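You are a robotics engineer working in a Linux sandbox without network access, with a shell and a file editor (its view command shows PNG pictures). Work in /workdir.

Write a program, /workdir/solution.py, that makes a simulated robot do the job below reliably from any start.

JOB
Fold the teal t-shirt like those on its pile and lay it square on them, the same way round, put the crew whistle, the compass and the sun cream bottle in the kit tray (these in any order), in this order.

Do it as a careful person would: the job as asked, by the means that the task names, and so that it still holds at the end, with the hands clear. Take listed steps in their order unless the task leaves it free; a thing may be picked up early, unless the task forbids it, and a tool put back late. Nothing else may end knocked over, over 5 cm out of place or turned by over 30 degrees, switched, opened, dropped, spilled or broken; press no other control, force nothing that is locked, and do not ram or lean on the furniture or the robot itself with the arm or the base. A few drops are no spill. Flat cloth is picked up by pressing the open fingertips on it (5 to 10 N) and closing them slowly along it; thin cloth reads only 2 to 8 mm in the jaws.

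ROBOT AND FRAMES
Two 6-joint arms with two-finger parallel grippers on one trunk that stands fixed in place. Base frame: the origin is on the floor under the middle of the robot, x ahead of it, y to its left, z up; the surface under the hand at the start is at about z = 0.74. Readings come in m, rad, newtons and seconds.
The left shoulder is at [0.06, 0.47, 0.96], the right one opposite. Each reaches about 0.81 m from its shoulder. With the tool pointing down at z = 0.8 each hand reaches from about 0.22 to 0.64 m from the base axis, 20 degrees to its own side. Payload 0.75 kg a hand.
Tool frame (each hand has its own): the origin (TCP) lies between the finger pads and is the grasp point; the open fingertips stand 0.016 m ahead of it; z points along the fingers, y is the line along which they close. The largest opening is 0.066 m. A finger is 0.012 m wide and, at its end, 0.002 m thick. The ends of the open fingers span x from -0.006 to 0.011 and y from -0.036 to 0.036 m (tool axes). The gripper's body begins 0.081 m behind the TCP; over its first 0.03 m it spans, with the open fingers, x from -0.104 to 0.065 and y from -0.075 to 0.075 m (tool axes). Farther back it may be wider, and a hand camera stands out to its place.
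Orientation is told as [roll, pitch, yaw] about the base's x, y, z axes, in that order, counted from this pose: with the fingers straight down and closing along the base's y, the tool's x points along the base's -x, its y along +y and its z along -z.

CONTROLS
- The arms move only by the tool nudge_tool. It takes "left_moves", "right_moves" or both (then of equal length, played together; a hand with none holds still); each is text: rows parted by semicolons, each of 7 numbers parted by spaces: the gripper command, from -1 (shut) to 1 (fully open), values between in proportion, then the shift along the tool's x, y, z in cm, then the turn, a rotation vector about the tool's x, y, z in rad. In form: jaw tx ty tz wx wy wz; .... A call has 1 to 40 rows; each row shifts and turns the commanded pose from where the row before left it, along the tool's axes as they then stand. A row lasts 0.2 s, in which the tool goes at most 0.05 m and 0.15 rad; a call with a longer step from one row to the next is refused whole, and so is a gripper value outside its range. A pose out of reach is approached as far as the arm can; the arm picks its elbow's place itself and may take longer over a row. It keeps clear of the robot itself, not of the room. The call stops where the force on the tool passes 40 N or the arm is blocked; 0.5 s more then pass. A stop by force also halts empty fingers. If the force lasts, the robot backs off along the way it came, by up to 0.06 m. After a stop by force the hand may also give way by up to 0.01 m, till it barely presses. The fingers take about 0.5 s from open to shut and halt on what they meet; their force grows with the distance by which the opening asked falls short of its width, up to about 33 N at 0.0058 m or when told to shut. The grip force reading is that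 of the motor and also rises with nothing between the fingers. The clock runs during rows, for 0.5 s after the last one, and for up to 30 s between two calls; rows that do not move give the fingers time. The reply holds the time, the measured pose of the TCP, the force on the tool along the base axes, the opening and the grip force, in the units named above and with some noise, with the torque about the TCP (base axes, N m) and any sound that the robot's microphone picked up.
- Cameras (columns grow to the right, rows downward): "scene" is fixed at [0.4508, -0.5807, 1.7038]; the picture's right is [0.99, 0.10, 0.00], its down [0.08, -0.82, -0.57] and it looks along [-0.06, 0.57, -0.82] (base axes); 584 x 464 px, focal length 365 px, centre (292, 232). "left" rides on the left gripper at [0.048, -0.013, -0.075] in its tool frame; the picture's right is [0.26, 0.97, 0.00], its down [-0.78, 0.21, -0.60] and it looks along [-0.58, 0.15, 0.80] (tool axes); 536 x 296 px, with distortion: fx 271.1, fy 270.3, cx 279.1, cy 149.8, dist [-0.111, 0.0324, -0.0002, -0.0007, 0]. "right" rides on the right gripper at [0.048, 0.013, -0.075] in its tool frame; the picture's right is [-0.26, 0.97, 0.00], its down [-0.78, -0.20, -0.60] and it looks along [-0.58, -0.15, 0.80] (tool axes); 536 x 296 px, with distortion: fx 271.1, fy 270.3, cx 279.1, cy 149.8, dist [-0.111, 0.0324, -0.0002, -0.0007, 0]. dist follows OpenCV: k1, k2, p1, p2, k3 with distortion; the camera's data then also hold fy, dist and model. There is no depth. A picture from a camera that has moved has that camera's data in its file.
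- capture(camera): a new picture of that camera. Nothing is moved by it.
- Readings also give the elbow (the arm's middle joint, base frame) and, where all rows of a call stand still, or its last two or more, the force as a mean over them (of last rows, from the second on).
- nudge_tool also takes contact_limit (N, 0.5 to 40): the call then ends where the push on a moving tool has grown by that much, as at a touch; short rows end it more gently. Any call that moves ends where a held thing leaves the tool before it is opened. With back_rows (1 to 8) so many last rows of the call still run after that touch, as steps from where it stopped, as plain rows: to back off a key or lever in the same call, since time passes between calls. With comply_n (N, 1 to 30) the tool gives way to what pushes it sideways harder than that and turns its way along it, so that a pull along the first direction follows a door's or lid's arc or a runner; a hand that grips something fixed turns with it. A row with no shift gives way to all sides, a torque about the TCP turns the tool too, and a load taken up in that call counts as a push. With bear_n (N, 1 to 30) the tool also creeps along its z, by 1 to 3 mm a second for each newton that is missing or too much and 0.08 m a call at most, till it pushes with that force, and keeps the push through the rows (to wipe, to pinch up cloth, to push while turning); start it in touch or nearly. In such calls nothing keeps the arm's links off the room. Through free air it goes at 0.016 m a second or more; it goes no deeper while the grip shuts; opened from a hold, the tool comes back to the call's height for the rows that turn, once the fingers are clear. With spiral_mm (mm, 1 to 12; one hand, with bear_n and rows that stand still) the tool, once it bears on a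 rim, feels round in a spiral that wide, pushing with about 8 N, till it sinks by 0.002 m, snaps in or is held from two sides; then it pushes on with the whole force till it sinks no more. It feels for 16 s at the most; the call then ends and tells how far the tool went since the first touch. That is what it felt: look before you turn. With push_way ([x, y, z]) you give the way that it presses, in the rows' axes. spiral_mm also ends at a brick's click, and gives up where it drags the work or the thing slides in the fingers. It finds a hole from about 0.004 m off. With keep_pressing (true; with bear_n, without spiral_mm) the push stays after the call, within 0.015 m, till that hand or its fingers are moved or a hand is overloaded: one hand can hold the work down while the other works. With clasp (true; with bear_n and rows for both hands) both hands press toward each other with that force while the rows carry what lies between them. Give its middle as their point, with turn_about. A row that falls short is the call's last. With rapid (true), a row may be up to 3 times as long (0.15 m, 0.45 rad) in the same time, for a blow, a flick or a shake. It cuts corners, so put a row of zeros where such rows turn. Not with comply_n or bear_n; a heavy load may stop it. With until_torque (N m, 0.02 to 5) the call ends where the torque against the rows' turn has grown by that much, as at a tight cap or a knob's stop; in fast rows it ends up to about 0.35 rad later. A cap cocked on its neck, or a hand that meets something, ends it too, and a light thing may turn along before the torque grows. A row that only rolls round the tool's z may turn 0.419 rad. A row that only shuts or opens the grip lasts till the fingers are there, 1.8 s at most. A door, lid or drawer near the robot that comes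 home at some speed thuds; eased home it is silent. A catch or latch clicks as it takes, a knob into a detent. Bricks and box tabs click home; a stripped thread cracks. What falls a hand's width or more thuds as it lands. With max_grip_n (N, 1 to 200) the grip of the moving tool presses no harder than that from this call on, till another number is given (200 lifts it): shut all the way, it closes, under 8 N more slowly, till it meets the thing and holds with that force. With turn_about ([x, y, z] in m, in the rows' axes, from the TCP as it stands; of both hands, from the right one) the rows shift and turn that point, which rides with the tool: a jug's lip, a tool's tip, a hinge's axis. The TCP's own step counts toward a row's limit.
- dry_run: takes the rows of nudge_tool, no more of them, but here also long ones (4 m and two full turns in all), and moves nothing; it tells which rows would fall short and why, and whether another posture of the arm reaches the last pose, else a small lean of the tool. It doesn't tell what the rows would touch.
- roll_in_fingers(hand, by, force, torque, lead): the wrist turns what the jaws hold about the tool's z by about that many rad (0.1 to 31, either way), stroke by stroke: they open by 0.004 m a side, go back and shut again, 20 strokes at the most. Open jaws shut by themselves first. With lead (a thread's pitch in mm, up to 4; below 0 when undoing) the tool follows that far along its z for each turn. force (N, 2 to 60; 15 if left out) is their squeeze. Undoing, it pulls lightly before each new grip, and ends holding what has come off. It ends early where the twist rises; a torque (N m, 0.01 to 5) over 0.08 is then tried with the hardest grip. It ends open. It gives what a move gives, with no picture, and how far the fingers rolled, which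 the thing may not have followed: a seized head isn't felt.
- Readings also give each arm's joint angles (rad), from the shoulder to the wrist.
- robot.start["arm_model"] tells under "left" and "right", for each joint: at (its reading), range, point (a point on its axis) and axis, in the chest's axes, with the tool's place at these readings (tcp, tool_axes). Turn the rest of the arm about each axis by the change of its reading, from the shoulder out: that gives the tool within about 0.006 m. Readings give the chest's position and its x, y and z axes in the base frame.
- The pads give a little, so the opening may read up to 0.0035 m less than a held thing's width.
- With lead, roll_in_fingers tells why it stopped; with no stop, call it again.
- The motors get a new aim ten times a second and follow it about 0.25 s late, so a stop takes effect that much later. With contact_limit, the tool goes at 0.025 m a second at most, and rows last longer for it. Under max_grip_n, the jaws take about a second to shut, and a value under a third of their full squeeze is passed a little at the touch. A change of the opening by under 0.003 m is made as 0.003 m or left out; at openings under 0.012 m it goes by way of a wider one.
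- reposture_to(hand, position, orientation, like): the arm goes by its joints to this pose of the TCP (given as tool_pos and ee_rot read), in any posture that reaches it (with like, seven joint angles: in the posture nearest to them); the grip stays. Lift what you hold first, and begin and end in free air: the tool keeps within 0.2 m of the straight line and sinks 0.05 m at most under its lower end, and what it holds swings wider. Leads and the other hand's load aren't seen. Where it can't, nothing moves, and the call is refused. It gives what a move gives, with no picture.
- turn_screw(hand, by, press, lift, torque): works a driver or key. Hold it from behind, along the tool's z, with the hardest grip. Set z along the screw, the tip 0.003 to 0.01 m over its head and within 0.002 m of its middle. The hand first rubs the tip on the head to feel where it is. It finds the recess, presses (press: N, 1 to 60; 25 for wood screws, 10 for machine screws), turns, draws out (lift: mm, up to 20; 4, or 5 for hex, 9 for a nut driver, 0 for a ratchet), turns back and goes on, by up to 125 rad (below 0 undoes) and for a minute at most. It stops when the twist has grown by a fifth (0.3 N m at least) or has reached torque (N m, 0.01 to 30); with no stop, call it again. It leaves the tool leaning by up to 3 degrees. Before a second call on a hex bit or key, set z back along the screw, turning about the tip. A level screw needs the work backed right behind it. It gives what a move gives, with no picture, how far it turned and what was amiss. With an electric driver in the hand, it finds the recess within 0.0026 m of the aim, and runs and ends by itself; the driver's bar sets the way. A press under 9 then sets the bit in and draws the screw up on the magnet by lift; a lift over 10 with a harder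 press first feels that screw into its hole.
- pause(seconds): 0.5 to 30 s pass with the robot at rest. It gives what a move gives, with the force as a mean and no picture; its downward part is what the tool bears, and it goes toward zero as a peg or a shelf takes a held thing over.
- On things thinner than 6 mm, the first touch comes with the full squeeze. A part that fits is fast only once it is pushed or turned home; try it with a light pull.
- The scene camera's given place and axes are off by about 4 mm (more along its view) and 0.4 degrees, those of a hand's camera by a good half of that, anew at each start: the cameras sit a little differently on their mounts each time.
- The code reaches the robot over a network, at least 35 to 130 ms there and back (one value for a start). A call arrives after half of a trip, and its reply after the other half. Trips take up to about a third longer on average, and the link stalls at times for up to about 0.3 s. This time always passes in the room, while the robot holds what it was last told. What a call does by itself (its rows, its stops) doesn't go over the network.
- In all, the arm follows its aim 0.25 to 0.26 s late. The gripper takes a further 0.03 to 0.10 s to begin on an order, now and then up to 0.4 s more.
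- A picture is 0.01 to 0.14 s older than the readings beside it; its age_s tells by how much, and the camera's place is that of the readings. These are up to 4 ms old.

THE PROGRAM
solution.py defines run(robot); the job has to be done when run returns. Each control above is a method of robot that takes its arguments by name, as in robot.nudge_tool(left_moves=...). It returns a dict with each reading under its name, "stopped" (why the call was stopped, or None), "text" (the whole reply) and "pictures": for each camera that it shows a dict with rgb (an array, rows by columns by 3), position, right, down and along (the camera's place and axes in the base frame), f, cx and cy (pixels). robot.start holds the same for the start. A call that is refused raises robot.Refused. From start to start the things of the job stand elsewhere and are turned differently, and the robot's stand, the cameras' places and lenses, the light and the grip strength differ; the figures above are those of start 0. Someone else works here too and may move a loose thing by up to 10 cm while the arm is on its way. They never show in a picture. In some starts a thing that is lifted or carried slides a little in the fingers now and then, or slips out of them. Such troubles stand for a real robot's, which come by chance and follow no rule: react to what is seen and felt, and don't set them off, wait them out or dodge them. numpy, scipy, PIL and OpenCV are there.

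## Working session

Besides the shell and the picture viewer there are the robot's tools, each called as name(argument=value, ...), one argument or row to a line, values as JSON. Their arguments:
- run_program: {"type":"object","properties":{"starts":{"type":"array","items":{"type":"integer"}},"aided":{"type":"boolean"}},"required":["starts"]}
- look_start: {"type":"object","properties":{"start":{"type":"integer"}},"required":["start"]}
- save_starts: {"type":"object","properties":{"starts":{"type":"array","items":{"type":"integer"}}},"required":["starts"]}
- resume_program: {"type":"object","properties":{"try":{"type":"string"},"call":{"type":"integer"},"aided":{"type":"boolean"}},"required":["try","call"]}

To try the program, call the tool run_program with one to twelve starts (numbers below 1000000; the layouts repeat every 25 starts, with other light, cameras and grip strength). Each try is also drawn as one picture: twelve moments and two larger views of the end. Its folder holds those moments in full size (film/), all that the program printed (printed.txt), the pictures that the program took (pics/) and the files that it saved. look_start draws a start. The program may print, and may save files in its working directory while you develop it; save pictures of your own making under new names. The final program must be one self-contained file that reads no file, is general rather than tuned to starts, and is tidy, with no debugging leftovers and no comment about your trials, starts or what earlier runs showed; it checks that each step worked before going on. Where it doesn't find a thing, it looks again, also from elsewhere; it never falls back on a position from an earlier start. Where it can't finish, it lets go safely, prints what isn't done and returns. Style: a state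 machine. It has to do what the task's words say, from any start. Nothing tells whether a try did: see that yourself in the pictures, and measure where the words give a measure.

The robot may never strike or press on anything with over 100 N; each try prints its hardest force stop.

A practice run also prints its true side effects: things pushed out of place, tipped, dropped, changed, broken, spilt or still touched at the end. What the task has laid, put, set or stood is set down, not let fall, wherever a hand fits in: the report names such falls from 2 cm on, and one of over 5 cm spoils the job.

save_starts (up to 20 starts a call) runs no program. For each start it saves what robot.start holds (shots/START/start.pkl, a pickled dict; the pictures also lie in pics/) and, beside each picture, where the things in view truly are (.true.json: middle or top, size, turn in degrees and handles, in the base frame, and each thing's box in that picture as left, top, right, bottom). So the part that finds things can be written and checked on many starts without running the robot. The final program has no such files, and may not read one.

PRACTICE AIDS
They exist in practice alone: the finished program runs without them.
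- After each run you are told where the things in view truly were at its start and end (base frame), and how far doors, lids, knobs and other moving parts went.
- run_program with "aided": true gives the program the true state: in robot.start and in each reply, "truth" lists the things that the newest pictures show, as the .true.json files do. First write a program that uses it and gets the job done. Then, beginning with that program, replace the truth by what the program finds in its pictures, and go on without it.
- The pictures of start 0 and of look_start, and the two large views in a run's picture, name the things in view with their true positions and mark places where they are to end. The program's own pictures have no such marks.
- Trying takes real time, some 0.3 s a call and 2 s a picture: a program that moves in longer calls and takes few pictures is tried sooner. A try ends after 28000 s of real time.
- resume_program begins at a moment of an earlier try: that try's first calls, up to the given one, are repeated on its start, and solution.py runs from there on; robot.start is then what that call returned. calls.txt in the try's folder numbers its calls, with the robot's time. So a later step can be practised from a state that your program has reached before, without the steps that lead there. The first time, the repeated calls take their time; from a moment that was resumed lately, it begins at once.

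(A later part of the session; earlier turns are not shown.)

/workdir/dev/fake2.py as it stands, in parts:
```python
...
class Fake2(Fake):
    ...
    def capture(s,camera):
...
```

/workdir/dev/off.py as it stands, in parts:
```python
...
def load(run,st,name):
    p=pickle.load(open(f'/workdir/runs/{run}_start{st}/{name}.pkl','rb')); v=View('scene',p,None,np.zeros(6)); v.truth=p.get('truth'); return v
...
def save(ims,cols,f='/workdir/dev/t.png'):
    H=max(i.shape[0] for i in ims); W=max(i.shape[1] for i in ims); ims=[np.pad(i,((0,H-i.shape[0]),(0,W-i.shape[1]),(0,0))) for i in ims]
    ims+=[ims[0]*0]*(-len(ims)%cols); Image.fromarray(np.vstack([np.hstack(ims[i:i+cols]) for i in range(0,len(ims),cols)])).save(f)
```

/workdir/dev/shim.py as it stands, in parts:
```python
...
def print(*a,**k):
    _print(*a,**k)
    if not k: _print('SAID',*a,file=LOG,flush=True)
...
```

```bash
cd /workdir; cat dev/shim.py dev/full.py dev/tail.py; echo ------; cat dev/full_trayfault.py; echo -----; cat dev/faults2.py; cat dev/q.py
```

```text
# ================= dev shim
import os, re, time, pickle, traceback, sys as _sys
from PIL import Image
np.set_printoptions(precision=3, suppress=True, linewidth=200)
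LOG=open('log.txt','w'); T0=time.time()
def log(*a): print(*a,file=LOG,flush=True)
_print=print
def print(*a,**k):
    _print(*a,**k)
    if not k: _print('SAID',*a,file=LOG,flush=True)
START=int(re.findall(r'start(\d+)',os.getcwd())[-1]) if 'start' in os.getcwd() else 0
_move,_look,_take,_init,_correct,_clears=Rig.move,Rig.look,Rig.take,Rig.__init__,Rig.correct,Rig.clears_body
class G: n=0; truth=None; rig=None; state=''
def init(s,robot):
    if 'arm_model' not in robot.start: robot.start['arm_model']=pickle.load(open('/workdir/shots/0/start.pkl','rb'))['arm_model']
    _init(s,robot); G.truth=robot.start.get('truth'); G.rig=s
def take(s,reply):
    G.n+=1
    for l in reply['text'].split('\n'):
        if any(w in l for w in ('short','sound','heard','reach','body','thud')): log('      !',l[:230])
    if reply.get('stopped'): log('      ! STOP',reply['stopped'][:150])
    return _take(s,reply)
def move(s,paths,*a,**k):
    f=_sys._getframe(1)
    try: return _move(s,paths,*a,**k)
    finally:
        for h in paths:
            A=s.arms[h]
            log(f"{f.f_code.co_name[:10]:10s} c{G.n} t={s.reply['time']:.0f}/{time.time()-T0:.0f} {h[0]} {np.round(A.tip,3)} e={np.round((A.tip-paths[h][-1].point)*1000)} yaw={A.goal.yaw:.1f} tilt={math.degrees(math.acos(min(1,-A.axes[2,2]))):.0f} F={np.round(A.force)} gap={A.gap}")
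def clears(s,hand,pose):
    ok=_clears(s,hand,pose); G.n+=1
    if not ok: log('   body',pose.point,round(pose.yaw,2),pose.lean)
    return ok
def thing(name):
    c=[t for t in G.truth or [] if t['name']==name and 'centre' in t]
    return max(c,key=lambda t:t['centre'][2]) if c else None
def look(s,camera,name=None):
    out=s.robot.capture(camera=camera); G.n+=1; v=View(camera,out['pictures'][camera],s.arms.get(camera),s.errors[camera]); name=name or f'{G.state}_{camera[0]}'
    k=0
    while os.path.exists(f'{name}{k}.pkl'): k+=1
    name=f'{name}{k}'; p=dict(out['pictures'][camera]); p.update(position=v.position,right=v.axes[:,0],down=v.axes[:,1],along=v.axes[:,2],truth=out.get('truth'))
    pickle.dump(p,open(name+'.pkl','wb')); v.name=name; log('   pic',name,'c%d'%G.n)
    if out.get('truth'): G.truth=out['truth']
    return v
def correct(s,errors):
    pickle.dump(errors,open('errors.pkl','wb')); _correct(s,errors)
Rig.move,Rig.look,Rig.take,Rig.__init__,Rig.correct,Rig.clears_body=move,look,take,init,correct,clears
def spy(name,show):
    f=globals()[name]
    def g(*a,**k):
        r=f(*a,**k); t=show(r,*a)
        if t is not None: log('  ',name,t)
        return r
    globals()[name]=g
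fr=lambda f:'(%.3f,%.3f,%.2f)'%(*f.origin,f.angle)
spy('press_and_close',lambda r,rig,p:'PINCH %s %s'%(G.state,{h[0]:rig.arms[h].gap for h in p}))
spy('measure_packet',lambda r,v,g,z:'%s %s L=%.3f W=%.3f rel %s %.2f'%(v.name,fr(r.frame),r.length,r.width,g.local(r.frame.origin),wrap(r.frame.angle-g.angle)) if r else 'NONE')
spy('find_thing',lambda r,v,t,*a:'%s %s %s shape%d fit=%.2f view=%.2f'%(v.name,t.name[:7],fr(r.frame),t.shapes.index(r.shape),r.fit,r.in_view) if r else None)
spy('calibrate',lambda r,*a:'%s %s'%(fr(r[0]),{k:round(float(v),2) for k,v in r[2].items()}))
spy('lie_on_pile',lambda r,*a:'STACK %s'%(r,))
spy('pick_up',lambda r,rig,h,t,*a:'PICK %s tilt %.2f gap %s'%(t.name,r,rig.arms[h].gap))
def wrap_state(n):
    f=getattr(Job,n)
    def g(self):
        G.state=n; log('STATE',n,'c%d'%G.n)
        pickle.dump({k:(vars(v) if isinstance(v,Frame) else (vars(v.frame),v.length,v.width)) for k,v in vars(self).items() if isinstance(v,(Frame,Packet))},open(n+'_state.pk','wb'))
        r=f(self)
        return r
    g.__name__=n; setattr(Job,n,g)
for n in 'find_shirt fold_hem fold_sleeves check_sleeves fold_in_half check_packet swing brush_collar stack check_stack find_thing pick_up pass_on put_in_tray check_tray'.split():
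    if hasattr(Job,n): wrap_state(n)
_inv=Arm.inverse
def inv(s,pose,begin):
    a=_inv(s,pose,begin); tcp=s.place(pose)[0]
    if a is begin and np.linalg.norm(s.forward(a)[0]-tcp)>1e-4: print('NOCONV',G.state,_sys._getframe(1).f_code.co_name,s.name,tcp)
    return a
Arm.inverse=inv

_run=run
def run(robot):
    try: _run(robot)
    except Exception:
        import traceback; log('CRASH',traceback.format_exc())
------
TRAYS={701:(0,(0.045,0)),702:(1,(0,-0.05)),713:(3,(0.0,0.08)),716:(3,(-0.04,0.0))}
_jcarry=Job.carry; COUNT=Counter()
def jcarry(self,via,poses):
    COUNT[self.thing]+=1; t=TRAYS.get(START)
    if t and sum(COUNT.values())-1==t[0]:
        self.tray=self.tray.at(self.tray.frame.origin+t[1]); poses=[p.but(by=t[1]) for p in poses]; log('FAULT tray')
    return _jcarry(self,via,poses)
Job.carry=jcarry
-----
# faked troubles, to exercise the recovery
FAULTS={650:('bottle',0,0.7,(0.7,0))}
TRAYS={651:(0,(0.045,0)),652:(1,(0,-0.05)),663:(3,(0.0,0.08)),666:(0,(0,0.05))}
SWING={650:0.3,651:0.55,652:0.8,663:0.45}; GUESS={666:(0.07,0.06,0.3)}
_jcarry=Job.carry; COUNT=Counter()
def jcarry(self,via,poses):
    key=self.thing.name.split()[-1]; n=COUNT[key]; COUNT[key]+=1; f=FAULTS.get(START); rig=self.rig; arm=rig.arms[self.hand]
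    t=TRAYS.get(START)
    if t and sum(COUNT.values())-1==t[0]:
        self.tray=self.tray.at(self.tray.frame.origin+t[1]); poses=[p.but(by=t[1]) for p in poses]; log('FAULT tray')
    if f and f[:2]==(key,n):
        end=min(poses,key=lambda p:abs(p.yaw-arm.goal.yaw)); route=[arm.goal.xy]+via+[end.xy]; P=np.vstack([np.linspace(a,b,100) for a,b in zip(route,route[1:])])
        p=min(P,key=self.tray.distance) if f[2]=='rim' else P[int(f[2]*len(P))]; up=0.04 if f[2]=='rim' or self.tray.distance(p)<0.07 else 0.025
        rig.move({self.hand:[arm.goal.but(up=up)]+[arm.goal.but(up=up,xy=v) for v in via]+[arm.goal.but(up=up,xy=p),arm.goal.but(up=up,xy=p,lean=f[3])]},step=0.025)
        rig.grip([self.hand],OPEN); rig.move({self.hand:[arm.goal.shifted((0,0,-0.09))]}); log('FAULT',key,p)
        self.survey.seen[self.thing]=self.seen.at(p); raise Failed('faked slip')
    return _jcarry(self,via,poses)
Job.carry=jcarry
_draw=draw
def draw(rig,paths,step):
    if G.state=='swing' and START in SWING:
        part=SWING.pop(START); _draw(rig,{h:p[:int(len(p)*part)] for h,p in paths.items()},step); rig.grip(list(paths),0.03); log('FAULT swing'); raise Failed('faked cloth slip')
    return _draw(rig,paths,step)
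_fp=find_packet
def find_packet(rig,guess):
    if START in GUESS: guess=guess.moved(*GUESS[START]); log('FAULT guess')
    return _fp(rig,guess)
"""q.py run : the true lie of the shirt by stage (mm, in the frame of the packet's fold->neck or of the pile)"""
exec(open('/workdir/dev/off.py').read())
def shirt(T): return [t for t in T if t['name']=='teal t-shirt'][0]
def piles(T): return sorted([t for t in T if t['name']=='folded teal t-shirt' and 'centre' in t],key=lambda t:t['centre'][2])
def lie(S):
    C=np.array(S['corners'])[:,:2]; n=np.array(S['neck'][:2]); o=np.argsort(np.linalg.norm(C-n,axis=1)); f=C[o[2:]].mean(0)
    O=np.array(S['own_corners'])[:,:2]; h=O[:2].mean(0); F=Frame(f,math.atan2(*(n-f)[::-1])); return F,F.local(h)*1000,n,h
rows=[]
for run in sys.argv[1].split(','):
  for d in sorted(glob.glob(f'/workdir/runs/{run}_start*'),key=lambda d:int(d.split('start')[-1])):
    st=d.split('start')[-1]; L=open(d+'/log.txt').read()
    import re
    try:
        T=load(run,st,'check_stack_r0').truth; S=shirt(T)
        pics=[re.search(r'pic (\w+)',b).group(1) for b in L.split('STATE check_packet')[1:]]
        T0=[load(run,st,p).truth for p in pics]; P0=[p for p in (piles(load(run,st,os.path.basename(f)[:-4]).truth) for f in sorted(glob.glob(d+'/check_packet_r*.pkl'))) if p][0]
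    except Exception as e: print(st,'none'); continue
    P=piles(T) or P0; top=P[-1]; F=Frame(top['centre'][:2],math.radians(top['yaw']+90)); C=F.local(np.array(S['corners']))*1000; C=C[np.argsort(np.arctan2(C[:,1],C[:,0]))]
    hand=re.search(r'swing_roun|draw +c\d+ \S+ (\w)',L.split('STATE swing')[1]).group(1)
    A,B,D=lie(shirt(T0[0])),lie(shirt(T0[-1])),lie(S); mv=-1000*F.local(np.array(P0[-1]['centre']))
    i=lambda x:' '.join('%d'%round(a) for a in np.ravel(x))
    print(f"{st} {hand} pile{F.angle:+.2f} hem_v {A[1][1]:+.0f} {B[1][1]:+.0f} {D[1][1]:+.0f} hem_u {A[1][0]:.0f} | pre {i(F.local(B[0].origin)*1000+(105,0))} {wrap(B[0].angle-F.angle):+.2f} | top{wrap(D[0].angle-F.angle):+.2f} neck {i(F.local(D[2])*1000)} hem {i(F.local(D[3])*1000)} C {i(C)} z{S['top_z']:.3f} slab {i(mv)}")
    rows.append(np.r_[A[1][1],B[1][1],D[1][1],100*wrap(D[0].angle-F.angle),F.local(D[2])*1000,C.ravel(),1000*S['top_z']])
print('mean',np.mean(rows,0).round()); print('std ',np.std(rows,0).round())
```

```bash
cd /workdir; python3 -c "
from PIL import Image
fs=['142_right','145_right','157_left','160_right','163_left','195_left','197_left','199_left','201_left']
ims=[Image.open(f'runs/050_start819/pics/{f}.png').convert('RGB') for f in fs]
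W,H=536,296
m=Image.new('RGB',(W*3,H*3))
for i,im in enumerate(ims): m.paste(im,((i%3)*W,(i//3)*H))
m.save('dev/t.png')
"; grep -l "met something\|slipped from" runs/0[34]*/printed.txt | head -40
```

```text
runs/040_start601/printed.txt
runs/040_start617/printed.txt
runs/041_start652/printed.txt
runs/041_start663/printed.txt
runs/041_start666/printed.txt
runs/046_start701/printed.txt
runs/046_start713/printed.txt
runs/046_start716/printed.txt
runs/047_start732/printed.txt
runs/047_start736/printed.txt
runs/048_start773/printed.txt
runs/049_start800/printed.txt
```

View /workdir/dev/t.png

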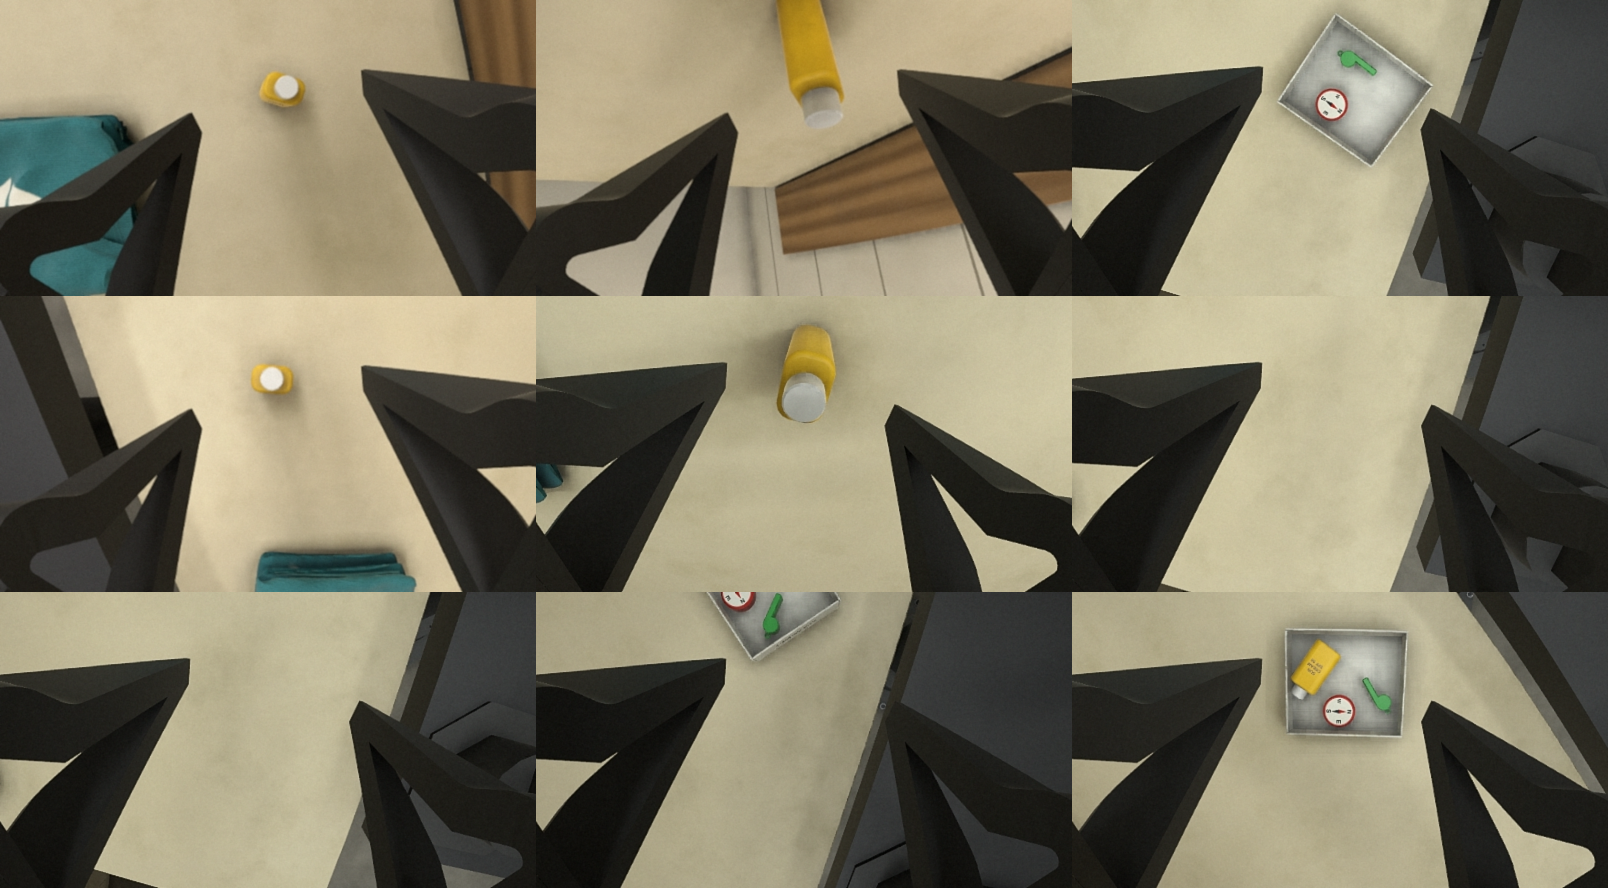

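```bash
cd /workdir; cp -r src dev/src_before051; cat > dev/probe.py <<'EOF'
import numpy as np, pickle
def run(robot):
    for cam in ('left','right','scene'):
        out=robot.capture(camera=cam)
        pickle.dump(out,open(cam+'.pkl','wb'))
        for t in out.get('truth',[]):
            if 'cream' in t['name'] or 'tray' in t['name']: print(cam,t)
    s=robot.start
    for k in s:
        if k.startswith(('left','right')) and 'joint' not in k and 'elbow' not in k: print(k,s[k])
    print(s['text'][-600:])
EOF
cp dev/probe.py solution.py; for r in 040_start601 040_start617 047_start732 047_start736 048_start773 048_start740; do echo $r; cat runs/$r/printed.txt; done
```

```text
040_start601
swing: faked cloth slip
swing: the cloth could not be pinched
swing: the cloth could not be pinched
swing: the cloth could not be pinched
swing: the cloth could not be pinched
swing: the cloth could not be pinched
swing: the cloth could not be pinched
swing: the cloth slipped from the fingers
check_packet: tried too often
Not done: the t-shirt is not folded square onto its pile; the compass is not in the kit tray; the whistle is not in the kit tray; the sun cream bottle is not in the kit tray
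040_start617
put_in_tray: faked slip
put_in_tray: the sun cream bottle met something on its way down
pass_on: the sun cream bottle met something on its way down
The job is done.
047_start732
pass_on: the sun cream bottle met something on its way down
The job is done.
047_start736
put_in_tray: the sun cream bottle met something on its way down
pass_on: the sun cream bottle met something on its way down
The job is done.
048_start773
pass_on: the sun cream bottle met something on its way down
The job is done.
048_start740
put_in_tray: a move was stopped: stopped in row 5 (left hand): the held thing left the tool; the commanded pose is now the measured one
The job is done.
```

resume_program(
  try="050_start819",
  call=139,
  aided=true,
)

```text
start 819: the program ran to its end; ended at 249 s after 3 calls; force stops 0; side effects: crew cream is still touched; picture: runs/051_start819/film.png
truly, at the start (base frame, m): teal t-shirt middle [0.461, 0.05, 0.742], its own corners (two of the hem, then the upper outer ends) [[0.229, -0.117, 0.742], [0.23, 0.216, 0.742], [0.576, 0.302, 0.743], [0.576, -0.203, 0.743]], the middle of its top edge [0.664, 0.05, 0.742], 100% lying open; crew whistle middle [0.378, 0.521, 0.75], turned -171.0 degrees; kit tray top [0.339, 0.381, 0.744], turned -110.0 degrees; compass middle [0.302, 0.588, 0.749], turned -1.0 degrees; sun cream bottle middle [0.699, -0.309, 0.783], turned -34.0 degrees; kit tray middle [0.339, 0.381, 0.757], turned -110.0 degrees; folded teal t-shirt middle [0.402, -0.342, 0.771], turned -106.0 degrees; folded teal t-shirt middle [0.401, -0.339, 0.75], turned -109.0 degrees
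truly, at the end (base frame, m): teal t-shirt middle [0.39, -0.348, 0.794], its own corners (two of the hem, then the upper outer ends) [[0.48, -0.343, 0.792], [0.462, -0.389, 0.796], [0.418, -0.36, 0.792], [0.416, -0.388, 0.797]], the middle of its top edge [0.498, -0.382, 0.783], 28% lying open; crew whistle middle [0.345, 0.342, 0.754], turned 159.0 degrees; kit tray top [0.339, 0.381, 0.744], turned -110.0 degrees; compass middle [0.367, 0.407, 0.753], turned 69.0 degrees; sun cream bottle middle [0.305, 0.393, 0.822], turned -21.0 degrees; kit tray middle [0.339, 0.381, 0.757], turned -110.0 degrees; folded teal t-shirt middle [0.402, -0.344, 0.771], turned -106.0 degrees; folded teal t-shirt middle [0.401, -0.339, 0.75], turned -109.0 degrees
left {'name': 'kit tray', 'top': [0.339, 0.381, 0.744], 'size': [0.14, 0.16], 'yaw': -110.0}
left {'name': 'sun cream bottle', 'centre': [0.305, 0.393, 0.822], 'size': [0.042, 0.028, 0.086], 'yaw': -21.0, 'tilt': 18, 'foot_top_z': [0.775, 0.87]}
left {'name': 'kit tray', 'centre': [0.339, 0.381, 0.757], 'size': [0.15, 0.17, 0.035], 'yaw': -110.0, 'tilt': 0, 'foot_top_z': [0.74, 0.775]}
right {'name': 'kit tray', 'top': [0.339, 0.381, 0.744], 'size': [0.14, 0.16], 'yaw': -110.0}
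right {'name': 'sun cream bottle', 'centre': [0.305, 0.393, 0.822], 'size': [0.042, 0.028, 0.086], 'yaw': -21.0, 'tilt': 18, 'foot_top_z': [0.775, 0.87]}
right {'name': 'kit tray', 'centre': [0.339, 0.381, 0.757], 'size': [0.15, 0.17, 0.035], 'yaw': -110.0, 'tilt': 0, 'foot_top_z': [0.74, 0.775]}
scene {'name': 'kit tray', 'top': [0.339, 0.381, 0.744], 'size': [0.14, 0.16], 'yaw': -110.0}
scene {'name': 'sun cream bottle', 'centre': [0.305, 0.393, 0.822], 'size': [0.042, 0.028, 0.086], 'yaw': -21.0, 'tilt': 18, 'foot_top_z': [0.775, 0.87]}
scene {'name': 'kit tray', 'centre': [0.339, 0.381, 0.757], 'size': [0.15, 0.17, 0.035], 'yaw': -110.0, 'tilt': 0, 'foot_top_z': [0.74, 0.775]}
left_tool_pos [0.2994, 0.3959, 0.8535]
left_ee_rot [-0.007, 0.018, -0.36]
left_force [3.8, -1.0, -2.5]
left_moment [0.02, 0.15, 0.02]
left_finger_gap 0.0274
left_finger_force 21.3
right_tool_pos [0.2998, -0.5035, 0.9945]
right_ee_rot [-0.033, 0.021, 0.042]
right_force [3.2, -0.7, -0.2]
right_moment [-0.01, -0.09, -0.03]
right_finger_gap 0.035
right_finger_force 0.2
274
left_finger_force: 21.3
left_joint angles: [0.295, -0.065, 0.0, 2.412, 0.007, 0.813, -0.07]
left_elbow: [0.0979, 0.458, 1.2631]
right_tool_pos: [0.2998, -0.5035, 0.9945]
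right_ee_rot: [-0.033, 0.021, 0.042]
right_force: [3.2, -0.7, -0.2]
right_moment: [-0.01, -0.09, -0.03]
right_finger_gap: 0.035
right_finger_force: 0.2
right_joint angles: [-0.11, -0.351, 0.0, 2.15, -0.037, 1.358, -0.143]
right_elbow: [0.0131, -0.465, 1.262]
left joints allow a turn about the tool's z of: [2.967, -3.142]
chest position: [-0.0002, 0.0002, 0.96]
chest axes: [[1.0, 0.0, 0.0], [0.0, 1.0, 0.0], [0.0, 0.0, 1.0]]
```

resume_program(
  try="049_start800",
  call=123,
  aided=true,
)

```text
start 800: the program ran to its end; ended at 223 s after 3 calls; force stops 0; side effects: crew cream is still touched; picture: runs/052_start800/film.png
truly, at the start (base frame, m): teal t-shirt middle [0.461, 0.05, 0.742], its own corners (two of the hem, then the upper outer ends) [[0.229, -0.117, 0.742], [0.23, 0.216, 0.742], [0.576, 0.302, 0.743], [0.576, -0.203, 0.743]], the middle of its top edge [0.664, 0.05, 0.742], 100% lying open; crew whistle middle [0.371, 0.589, 0.75], turned -113.0 degrees; kit tray top [0.376, 0.354, 0.744], turned -97.0 degrees; compass middle [0.272, 0.612, 0.749], turned 41.0 degrees; sun cream bottle middle [0.575, -0.424, 0.783], turned 8.0 degrees; kit tray middle [0.376, 0.354, 0.757], turned -97.0 degrees; folded teal t-shirt middle [0.389, -0.347, 0.771], turned -77.0 degrees; folded teal t-shirt middle [0.387, -0.338, 0.75], turned -79.0 degrees
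truly, at the end (base frame, m): teal t-shirt middle [0.382, -0.355, 0.795], its own corners (two of the hem, then the upper outer ends) [[0.455, -0.306, 0.792], [0.456, -0.35, 0.792], [0.422, -0.329, 0.786], [0.413, -0.358, 0.8]], the middle of its top edge [0.492, -0.327, 0.783], 27% lying open; crew whistle middle [0.392, 0.32, 0.754], turned 172.0 degrees; kit tray top [0.375, 0.358, 0.744], turned -95.0 degrees; compass middle [0.396, 0.386, 0.753], turned 125.0 degrees; sun cream bottle middle [0.408, -0.006, 0.788], turned -3.0 degrees; kit tray middle [0.375, 0.358, 0.757], turned -95.0 degrees; folded teal t-shirt middle [0.388, -0.338, 0.75], turned -79.0 degrees; folded teal t-shirt middle [0.389, -0.349, 0.771], turned -76.0 degrees
left {'name': 'kit tray', 'top': [0.375, 0.358, 0.744], 'size': [0.14, 0.16], 'yaw': -95.0}
left {'name': 'sun cream bottle', 'centre': [0.408, -0.006, 0.788], 'size': [0.042, 0.028, 0.086], 'yaw': -3.0, 'tilt': 33, 'foot_top_z': [0.74, 0.835]}
left {'name': 'kit tray', 'centre': [0.375, 0.358, 0.757], 'size': [0.15, 0.17, 0.035], 'yaw': -95.0, 'tilt': 0, 'foot_top_z': [0.74, 0.775]}
right {'name': 'kit tray', 'top': [0.375, 0.358, 0.744], 'size': [0.14, 0.16], 'yaw': -95.0}
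right {'name': 'sun cream bottle', 'centre': [0.408, -0.006, 0.788], 'size': [0.042, 0.028, 0.086], 'yaw': -3.0, 'tilt': 33, 'foot_top_z': [0.74, 0.835]}
right {'name': 'kit tray', 'centre': [0.375, 0.358, 0.757], 'size': [0.15, 0.17, 0.035], 'yaw': -95.0, 'tilt': 0, 'foot_top_z': [0.74, 0.775]}
scene {'name': 'kit tray', 'top': [0.375, 0.358, 0.744], 'size': [0.14, 0.16], 'yaw': -95.0}
scene {'name': 'sun cream bottle', 'centre': [0.408, -0.006, 0.788], 'size': [0.042, 0.028, 0.086], 'yaw': -3.0, 'tilt': 33, 'foot_top_z': [0.74, 0.835]}
scene {'name': 'kit tray', 'centre': [0.375, 0.358, 0.757], 'size': [0.15, 0.17, 0.035], 'yaw': -95.0, 'tilt': 0, 'foot_top_z': [0.74, 0.775]}
left_tool_pos [0.3734, 0.3707, 1.0886]
left_ee_rot [-0.206, 0.438, 1.466]
left_force [1.7, 1.1, -0.3]
left_moment [0.03, -0.04, 0.04]
left_finger_gap 0.0641
left_finger_force 0.0
right_tool_pos [0.4036, -0.0088, 0.8074]
right_ee_rot [-0.024, 0.015, -0.021]
right_force [9.0, 11.5, -2.0]
right_moment [-0.13, 0.11, 0.02]
right_finger_gap 0.0272
right_finger_force 33.1
0641
left_finger_force: 0.0
left_joint angles: [0.044, -0.257, 0.0, 1.827, 0.45, 1.391, 1.513]
left_elbow: [0.0421, 0.4709, 1.265]
right_tool_pos: [0.4036, -0.0088, 0.8074]
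right_ee_rot: [-0.024, 0.015, -0.021]
right_force: [9.0, 11.5, -2.0]
right_moment: [-0.13, 0.11, 0.02]
right_finger_gap: 0.0272
right_finger_force: 33.1
right_joint angles: [0.932, 1.021, 0.0, 0.747, -0.002, 1.403, 0.951]
right_elbow: [0.2311, -0.24, 1.0659]
right joints allow a turn about the tool's z of: [2.094, -4.014]
chest position: [-0.0002, 0.0001, 0.96]
chest axes: [[1.0, 0.0, 0.0], [0.0, 1.0, 0.0], [0.0, 0.0, 1.0]]
```

```bash
cd /workdir; cp dev/final_049.py solution.py; python3 -c "
import pickle,numpy as np
from PIL import Image
a=pickle.load(open('runs/051_start819/left.pkl','rb'))['pictures']['left']['rgb']
b=pickle.load(open('runs/052_start800/right.pkl','rb'))['pictures']['right']['rgb']
Image.fromarray(np.hstack([a,b])).resize((1608,444),Image.LANCZOS).save('dev/t.png')
"; for r in 047_start732 047_start736 048_start773 048_start740; do echo == $r; awk '/PICK sun/{f=1} f' runs/$r/log.txt | grep -v "find_thing\|pic \|look_down" | cut -c1-150 | head -42; done
```

```text
== 047_start732
   pick_up PICK sun cream bottle tilt 0.00 gap 0.0272
STATE pass_on c120
carry      c121 t=225/2108 r [0.405 0.003 0.799] e=[5. 3. 4.] yaw=-1.2 tilt=1 F=[ 4.  4. -0.] gap=0.0272
lower      c122 t=226/2109 r [0.401 0.001 0.799] e=[1. 1. 3.] yaw=-1.2 tilt=1 F=[ 9. 10.  3.] gap=0.0272
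      ! STOP stopped in row 2 (right hand): the force on the tool changed by as much as was asked; the commanded pose now lies on the row's line, as f
lower      c123 t=228/2112 r [0.4   0.001 0.799] e=[-1.  0. 24.] yaw=-1.2 tilt=1 F=[-4. -5.  0.] gap=0.0272
lower      c124 t=228/2114 r [0.4   0.001 0.799] e=[0. 0. 3.] yaw=-1.2 tilt=1 F=[-3. -3.  8.] gap=0.0272
      ! STOP stopped in row 5 (right hand): the force on the tool changed by as much as was asked; the commanded pose now lies on the row's line, as f
lower      c125 t=230/2116 r [0.402 0.004 0.799] e=[ 2.  3. 24.] yaw=-1.2 tilt=2 F=[-4. -6. -1.] gap=0.0272
lower      c126 t=231/2117 r [0.402 0.005 0.799] e=[-0.  0.  3.] yaw=-1.2 tilt=2 F=[ 4.  5. 11.] gap=0.0272
      ! STOP stopped in row 2 (right hand): the force on the tool changed by as much as was asked; the commanded pose now lies on the row's line, as f
lower      c127 t=232/2119 r [0.402 0.005 0.799] e=[ 0.  1. 24.] yaw=-1.2 tilt=2 F=[-3. -5. -1.] gap=0.0272
set_down   c128 t=233/2121 r [0.402 0.002 0.799] e=[2. 2. 4.] yaw=-1.2 tilt=1 F=[-5. -6.  5.] gap=0.0272
SAID pass_on: the sun cream bottle met something on its way down
let_go_saf c130 t=235/2123 l [0.318 0.372 1.066] e=[0. 1. 0.] yaw=1.6 tilt=25 F=[-1. -1. -1.] gap=0.0656
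lower      c131 t=236/2124 r [0.402 0.002 0.799] e=[-0.  0.  2.] yaw=-1.2 tilt=1 F=[ 1.  3. 16.] gap=0.0272
let_go_saf c133 t=239/2128 r [0.403 0.002 0.9  ] e=[  1.  -0. -20.] yaw=-1.2 tilt=2 F=[-2. -2. -3.] gap=0.0392
STATE check_tray c133
park       c134 t=242/2132 r [ 0.301 -0.502  0.982] e=[ 1. -2.  2.] yaw=0.0 tilt=0 F=[ 6. -1.  1.] gap=0.036
STATE pick_up c138
pick_up    c139 t=252/2144 l [0.402 0.004 0.855] e=[ 1.  0. -3.] yaw=-1.1 tilt=0 F=[ 2. -4.  3.] gap=0.0656
pick_up    c141 t=253/2147 l [ 0.405 -0.007  0.82 ] e=[ 0. -0.  2.] yaw=-1.2 tilt=1 F=[-8. 11. -1.] gap=0.0516
pick_up    c142 t=254/2148 l [ 0.403 -0.006  0.774] e=[-2.  0. -1.] yaw=-1.2 tilt=0 F=[ 2. -2.  2.] gap=0.0516
   pick_up PICK sun cream bottle tilt -0.01 gap 0.0272
STATE put_in_tray c143
carry      c145 t=260/2157 l [0.276 0.36  0.824] e=[ 1. -3.  1.] yaw=0.0 tilt=0 F=[ 4. -3. -3.] gap=0.0272
lower      c146 t=260/2158 l [0.275 0.365 0.822] e=[-0.  2.  1.] yaw=0.0 tilt=0 F=[ 1. -2.  2.] gap=0.0272
lower      c147 t=263/2162 l [0.273 0.366 0.777] e=[-2.  1. -2.] yaw=0.0 tilt=1 F=[1. 0. 2.] gap=0.0272
set_down   c149 t=266/2165 l [0.277 0.366 0.922] e=[2. 1. 2.] yaw=0.0 tilt=0 F=[-0.  1. -5.] gap=0.0412
STATE check_tray c149
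let_go_saf c153 t=272/2172 l [0.315 0.37  1.063] e=[0. 0. 2.] yaw=1.6 tilt=25 F=[-1.  0. -4.] gap=0.066
let_go_saf c155 t=274/2174 r [ 0.297 -0.504  0.981] e=[0. 0. 0.] yaw=0.0 tilt=0 F=[ 2.  0. -0.] gap=0.048
park       c156 t=277/2178 l [0.3   0.501 0.979] e=[ 0.  1. -1.] yaw=0.0 tilt=0 F=[ 0. -0.  1.] gap=0.035
SAID The job is done.
== 047_start736
   pick_up PICK sun cream bottle tilt -0.01 gap 0.0273
STATE pass_on c127
carry      c128 t=226/2207 r [ 0.399 -0.     0.792] e=[-1. -0. -3.] yaw=0.0 tilt=1 F=[ 7. 12. -2.] gap=0.0273
lower      c129 t=226/2209 r [0.399 0.    0.79 ] e=[-1.  0.  1.] yaw=0.0 tilt=1 F=[ 8. 11. -3.] gap=0.0273
      ! STOP stopped in row 2 (right hand): the force on the tool changed by as much as was asked; the commanded pose now lies on the row's line, as f
lower      c130 t=228/2211 r [0.403 0.004 0.792] e=[ 4.  3. 17.] yaw=-0.0 tilt=1 F=[ 2.  3. -1.] gap=0.0273
lower      c131 t=229/2213 r [0.402 0.002 0.787] e=[-1. -2. -2.] yaw=-0.0 tilt=0 F=[-1. -2.  0.] gap=0.0273
lower      c132 t=230/2215 r [ 0.4   -0.     0.771] e=[-1. -2. -4.] yaw=-0.0 tilt=0 F=[-3. -4.  1.] gap=0.0273
set_down   c134 t=234/2220 r [0.402 0.002 0.927] e=[1. 1. 7.] yaw=-0.0 tilt=5 F=[ 8. 10.  0.] gap=0.0412
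STATE check_tray c134
park       c135 t=237/2224 r [ 0.302 -0.499  0.979] e=[ 2.  1. -1.] yaw=0.0 tilt=0 F=[ 5. -1.  1.] gap=0.0351
STATE pick_up c139
park       c140 t=246/2234 r [ 0.297 -0.501  0.98 ] e=[-3. -1.  0.] yaw=0.0 tilt=0 F=[ 5. -0.  0.] gap=0.0351
pick_up    c141 t=249/2238 l [ 0.39  -0.001  0.854] e=[-3. -1. -4.] yaw=0.0 tilt=1 F=[ 2. -3.  2.] gap=0.0638
pick_up    c143 t=250/2241 l [ 0.406 -0.002  0.817] e=[ 0.  0. -1.] yaw=0.0 tilt=0 F=[-9. 10. -1.] gap=0.0513
pick_up    c144 t=252/2242 l [0.406 0.    0.776] e=[-1.  2.  1.] yaw=0.0 tilt=0 F=[ 2. -4.  2.] gap=0.0513
   pick_up PICK sun cream bottle tilt 0.00 gap 0.0273
STATE put_in_tray c145
carry      c147 t=257/2251 l [0.272 0.373 0.824] e=[ 2. -3.  1.] yaw=-0.1 tilt=0 F=[ 5. -3. -2.] gap=0.0273
lower      c148 t=258/2252 l [0.27  0.377 0.822] e=[1. 0. 1.] yaw=-0.1 tilt=0 F=[ 2. -2. -1.] gap=0.0273
      ! STOP stopped in row 7 (left hand): the force on the tool changed by as much as was asked; the commanded pose now lies on the row's line, as fa
lower      c149 t=260/2255 l [0.27  0.376 0.796] e=[-0. -1. 17.] yaw=-0.1 tilt=0 F=[ 3. -1.  1.] gap=0.0273
lower      c150 t=261/2256 l [0.27  0.376 0.796] e=[0. 0. 3.] yaw=-0.1 tilt=0 F=[-3.  2. 20.] gap=0.0273
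set_down   c151 t=262/2258 l [0.267 0.376 0.82 ] e=[-2.  0. -3.] yaw=-0.1 tilt=1 F=[-0.  2. -6.] gap=0.0273
SAID put_in_tray: the sun cream bottle met something on its way down
STATE pass_on c151
carry      c152 t=266/2264 l [0.398 0.001 0.816] e=[-2.  1. -3.] yaw=0.0 tilt=0 F=[-8. 11. -1.] gap=0.0273
lower      c153 t=267/2266 l [ 0.4   -0.001  0.813] e=[ 0. -1.  0.] yaw=0.0 tilt=0 F=[-8. 12. -2.] gap=0.0273
      ! STOP stopped in row 2 (left hand): the force on the tool changed by as much as was asked; the commanded pose now lies on the row's line, as fa
lower      c154 t=268/2268 l [0.398 0.005 0.796] e=[-3.  6. 21.] yaw=-0.0 tilt=1 F=[-3.  4. -2.] gap=0.0273
lower      c155 t=269/2269 l [0.399 0.005 0.795] e=[2. 1. 2.] yaw=-0.0 tilt=1 F=[ 4. -6.  8.] gap=0.0273
      ! STOP stopped in row 4 (left hand): the force on the tool changed by as much as was asked; the commanded pose now lies on the row's line, as fa
lower      c156 t=271/2272 l [0.4   0.003 0.795] e=[ 0. -2. 20.] yaw=-0.0 tilt=0 F=[-4.  5.  0.] gap=0.0273
lower      c157 t=272/2273 l [0.4   0.003 0.795] e=[ 0. -0.  3.] yaw=-0.0 tilt=0 F=[-7.  8.  4.] gap=0.0273
      ! STOP stopped in row 1 (left hand): the force on the tool changed by as much as was asked; the commanded pose now lies on the row's line, as fa
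lower      c158 t=273/2275 l [0.399 0.004 0.794] e=[-1.  1. 19.] yaw=-0.0 tilt=0 F=[-3.  5. -2.] gap=0.0273
set_down   c159 t=274/2277 l [0.399 0.    0.819] e=[-1.  0. -0.] yaw=0.0 tilt=1 F=[-3.  4. -4.] gap=0.0273
SAID pass_on: the sun cream bottle met something on its way down
lower      c160 t=275/2278 l [0.399 0.    0.816] e=[-1. -0.  0.] yaw=0.0 tilt=1 F=[  8. -10.  -1.] gap=0.0273
      ! STOP stopped in row 10 (left hand): the force on the tool changed by as much as was asked; the commanded pose now lies on the row's line, as f
lower      c161 t=277/2283 l [ 0.402 -0.004  0.794] e=[ 3. -4. 46.] yaw=0.0 tilt=0 F=[-6.  8. -2.] gap=0.0273
lower      c162 t=278/2285 l [ 0.403 -0.005  0.795] e=[ 1. -1.  4.] yaw=0.0 tilt=1 F=[0. 1. 5.] gap=0.0273
== 048_start773
   pick_up PICK sun cream bottle tilt -0.00 gap 0.0271
STATE pass_on c127
carry      c128 t=235/2260 r [ 0.402 -0.     0.801] e=[ 2. -0.  3.] yaw=-1.2 tilt=1 F=[ -7. -11.   1.] gap=0.0271
lower      c129 t=236/2261 r [0.401 0.002 0.801] e=[1. 2. 3.] yaw=-1.2 tilt=0 F=[ -7. -11.   2.] gap=0.0271
      ! STOP stopped in row 2 (right hand): the force on the tool changed by as much as was asked; the commanded pose now lies on the row's line, as f
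lower      c130 t=237/2264 r [0.401 0.003 0.801] e=[-0.  1. 26.] yaw=-1.2 tilt=1 F=[0. 2. 3.] gap=0.0271
lower      c131 t=238/2266 r [0.401 0.003 0.8  ] e=[-0. -0.  2.] yaw=-1.2 tilt=1 F=[ 5.  8. 11.] gap=0.0271
      ! STOP stopped in row 1 (right hand): the force on the tool changed by as much as was asked; the commanded pose now lies on the row's line, as f
lower      c132 t=239/2268 r [0.4   0.001 0.8  ] e=[-1. -2. 25.] yaw=-1.2 tilt=0 F=[-4. -6. -1.] gap=0.0271
lower      c133 t=240/2270 r [0.4 0.  0.8] e=[-1. -1.  2.] yaw=-1.2 tilt=0 F=[-6. -9.  2.] gap=0.0271
      ! STOP stopped in row 2 (right hand): the force on the tool changed by as much as was asked; the commanded pose now lies on the row's line, as f
lower      c134 t=241/2272 r [ 0.398 -0.     0.8  ] e=[-1. -1. 25.] yaw=-1.2 tilt=1 F=[ -6. -10.  -2.] gap=0.0271
set_down   c135 t=242/2275 r [ 0.403 -0.001  0.806] e=[ 3. -1.  7.] yaw=-1.2 tilt=0 F=[-0.  0. -1.] gap=0.0271
SAID pass_on: the sun cream bottle met something on its way down
let_go_saf c137 t=244/2279 l [0.549 0.462 1.066] e=[-0. -0. -0.] yaw=1.6 tilt=25 F=[3. 1. 2.] gap=0.0638
lower      c138 t=244/2281 r [ 0.403 -0.     0.802] e=[ 0.  0. -1.] yaw=-1.2 tilt=0 F=[3. 4. 2.] gap=0.0271
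      ! STOP stopped in row 3 (right hand): the force on the tool changed by as much as was asked; the commanded pose now lies on the row's line, as f
lower      c139 t=246/2284 r [ 0.402 -0.001  0.797] e=[-2. -1. 49.] yaw=-1.2 tilt=1 F=[-4. -6. -1.] gap=0.0271
lower      c140 t=247/2287 r [0.402 0.    0.798] e=[1. 1. 3.] yaw=-1.2 tilt=1 F=[0. 2. 8.] gap=0.0271
      ! STOP stopped in row 5 (right hand): the force on the tool changed by as much as was asked; the commanded pose now lies on the row's line, as f
lower      c141 t=249/2291 r [0.402 0.004 0.795] e=[-0.  4. 47.] yaw=-1.2 tilt=2 F=[3. 4. 4.] gap=0.0271
lower      c142 t=250/2293 r [0.402 0.003 0.795] e=[-0. -0.  3.] yaw=-1.2 tilt=2 F=[ 6.  8. 12.] gap=0.0271
let_go_saf c144 t=252/2297 r [0.404 0.005 0.913] e=[ 1.  1. -7.] yaw=-1.2 tilt=4 F=[ 0.  0. -3.] gap=0.0391
STATE check_tray c144
park       c145 t=256/2303 r [ 0.298 -0.499  0.98 ] e=[-2.  1. -0.] yaw=0.0 tilt=0 F=[ 6. -1.  1.] gap=0.036
STATE pick_up c149
park       c150 t=264/2319 r [ 0.299 -0.499  0.979] e=[-1.  1. -1.] yaw=0.0 tilt=0 F=[ 6. -0.  1.] gap=0.0358
pick_up    c151 t=270/2326 l [0.398 0.007 0.857] e=[-2. -1. -1.] yaw=-1.1 tilt=0 F=[ 2. -2.  2.] gap=0.0638
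pick_up    c153 t=271/2329 l [ 0.405 -0.003  0.821] e=[ 2. -1.  3.] yaw=-1.1 tilt=0 F=[-6. 10.  0.] gap=0.0518
pick_up    c154 t=272/2331 l [0.401 0.001 0.771] e=[-1.  2. -4.] yaw=-1.1 tilt=1 F=[-0.  1.  2.] gap=0.0518
   pick_up PICK sun cream bottle tilt -0.01 gap 0.0269
STATE put_in_tray c155
carry      c156 t=280/2346 l [0.509 0.459 0.836] e=[ 1. -1. -2.] yaw=-0.2 tilt=0 F=[-7.  0. -1.] gap=0.0269
lower      c157 t=281/2348 l [0.509 0.462 0.834] e=[0. 1. 1.] yaw=-0.2 tilt=1 F=[-7. -0. -0.] gap=0.0269
lower      c158 t=284/2354 l [0.506 0.461 0.778] e=[-3. -1. -1.] yaw=-0.2 tilt=1 F=[1. 0. 2.] gap=0.0269
set_down   c160 t=288/2360 l [0.512 0.461 0.921] e=[ 2. -1.  1.] yaw=-0.2 tilt=0 F=[ 1. -0. -4.] gap=0.041
STATE check_tray c160
let_go_saf c164 t=294/2371 l [0.55  0.461 1.061] e=[ 0.  0. -0.] yaw=1.6 tilt=24 F=[-8. -1. -3.] gap=0.066
let_go_saf c166 t=296/2374 r [ 0.296 -0.5    0.98 ] e=[0. 0. 0.] yaw=-0.0 tilt=0 F=[ 1. -0. -1.] gap=0.0478
park       c167 t=300/2380 l [0.3   0.499 0.977] e=[-0. -1. -3.] yaw=0.0 tilt=1 F=[5. 0. 1.] gap=0.035
SAID The job is done.
== 048_start740
   pick_up PICK sun cream bottle tilt -0.00 gap 0.0273
STATE pass_on c125
carry      c126 t=224/2224 r [ 0.397 -0.001  0.79 ] e=[-3. -1. -9.] yaw=-0.4 tilt=0 F=[ 8. 13. -2.] gap=0.0273
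lower      c127 t=225/2226 r [0.404 0.002 0.795] e=[4. 2. 8.] yaw=-0.4 tilt=1 F=[ -7. -10.  -0.] gap=0.0273
lower      c128 t=227/2228 r [0.403 0.002 0.776] e=[-1. -1.  0.] yaw=-0.4 tilt=0 F=[ -8. -10.   2.] gap=0.0273
set_down   c130 t=230/2232 r [0.403 0.002 0.92 ] e=[-1. -0. -0.] yaw=-0.4 tilt=5 F=[ 9. 12.  2.] gap=0.0412
STATE check_tray c130
park       c131 t=234/2236 r [ 0.299 -0.5    0.979] e=[-1.  0. -1.] yaw=0.0 tilt=0 F=[ 5. -1.  0.] gap=0.0353
STATE pick_up c135
park       c136 t=243/2247 r [ 0.298 -0.502  0.979] e=[-2. -2. -1.] yaw=0.0 tilt=0 F=[5. 0. 1.] gap=0.035
pick_up    c137 t=247/2251 l [0.391 0.008 0.851] e=[-5.  1. -7.] yaw=-0.4 tilt=1 F=[ 1. -3.  3.] gap=0.066
pick_up    c139 t=248/2253 l [ 0.409 -0.001  0.821] e=[ 3. -2.  3.] yaw=-0.4 tilt=0 F=[-7.  8.  1.] gap=0.0512
pick_up    c140 t=249/2254 l [0.404 0.001 0.774] e=[-3.  1. -1.] yaw=-0.4 tilt=0 F=[ 2. -1.  2.] gap=0.0512
   pick_up PICK sun cream bottle tilt -0.00 gap 0.0273
STATE put_in_tray c141
      ! STOP stopped in row 5 (left hand): the held thing left the tool; the commanded pose is now the measured one
carry      c143 t=252/2260 l [0.392 0.055 0.8  ] e=[  82. -287.  -38.] yaw=-0.3 tilt=0 F=[-0.  2. -0.] gap=0.0
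SAID put_in_tray: a move was stopped: stopped in row 5 (left hand): the held thing left the tool; the commanded pose is now the measured one
let_go_saf c145 t=255/2263 l [0.394 0.054 0.917] e=[ 2. -0. -3.] yaw=-0.3 tilt=0 F=[ 1. -1. -3.] gap=0.036
let_go_saf c147 t=256/2266 r [ 0.296 -0.502  0.978] e=[0. 0. 0.] yaw=-0.0 tilt=0 F=[-0. -0. -1.] gap=0.0471
STATE check_tray c147
STATE pick_up c151
pick_up    c152 t=268/2285 l [0.365 0.032 0.824] e=[-0. -1. -4.] yaw=-0.4 tilt=0 F=[1. 0. 2.] gap=0.066
pick_up    c154 t=269/2288 l [0.378 0.023 0.79 ] e=[ 2. -2.  2.] yaw=-0.4 tilt=0 F=[-5.  6.  1.] gap=0.0524
pick_up    c155 t=270/2290 l [0.374 0.028 0.749] e=[-2.  2. -1.] yaw=-0.4 tilt=0 F=[ 1. -1.  2.] gap=0.0524
   pick_up PICK sun cream bottle tilt -0.01 gap 0.027
STATE put_in_tray c156
carry      c158 t=276/2302 l [0.309 0.341 0.803] e=[-0. -1.  1.] yaw=-1.2 tilt=0 F=[ 5. -3. -3.] gap=0.027
lower      c159 t=277/2304 l [0.309 0.343 0.8  ] e=[-1.  1. -0.] yaw=-1.2 tilt=1 F=[0. 0. 2.] gap=0.027
lower      c160 t=279/2309 l [0.311 0.342 0.754] e=[ 2. -1. -0.] yaw=-1.2 tilt=0 F=[ 1. -1.  2.] gap=0.027
set_down   c162 t=283/2314 l [0.309 0.339 0.922] e=[ 0. -3.  2.] yaw=-1.2 tilt=1 F=[ 1.  0. -4.] gap=0.0412
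STATE check_tray c162
let_go_saf c166 t=290/2326 l [0.349 0.365 1.062] e=[-0.  0.  0.] yaw=1.6 tilt=24 F=[ 1. -0. -3.] gap=0.066
let_go_saf c168 t=292/2329 r [ 0.296 -0.502  0.978] e=[ 0. -0. -0.] yaw=-0.0 tilt=0 F=[-0.  0.  0.] gap=0.0592
park       c169 t=296/2334 l [0.299 0.5   0.984] e=[-1. -0.  4.] yaw=0.0 tilt=1 F=[ 2.  1. -1.] gap=0.035
SAID The job is done.
```

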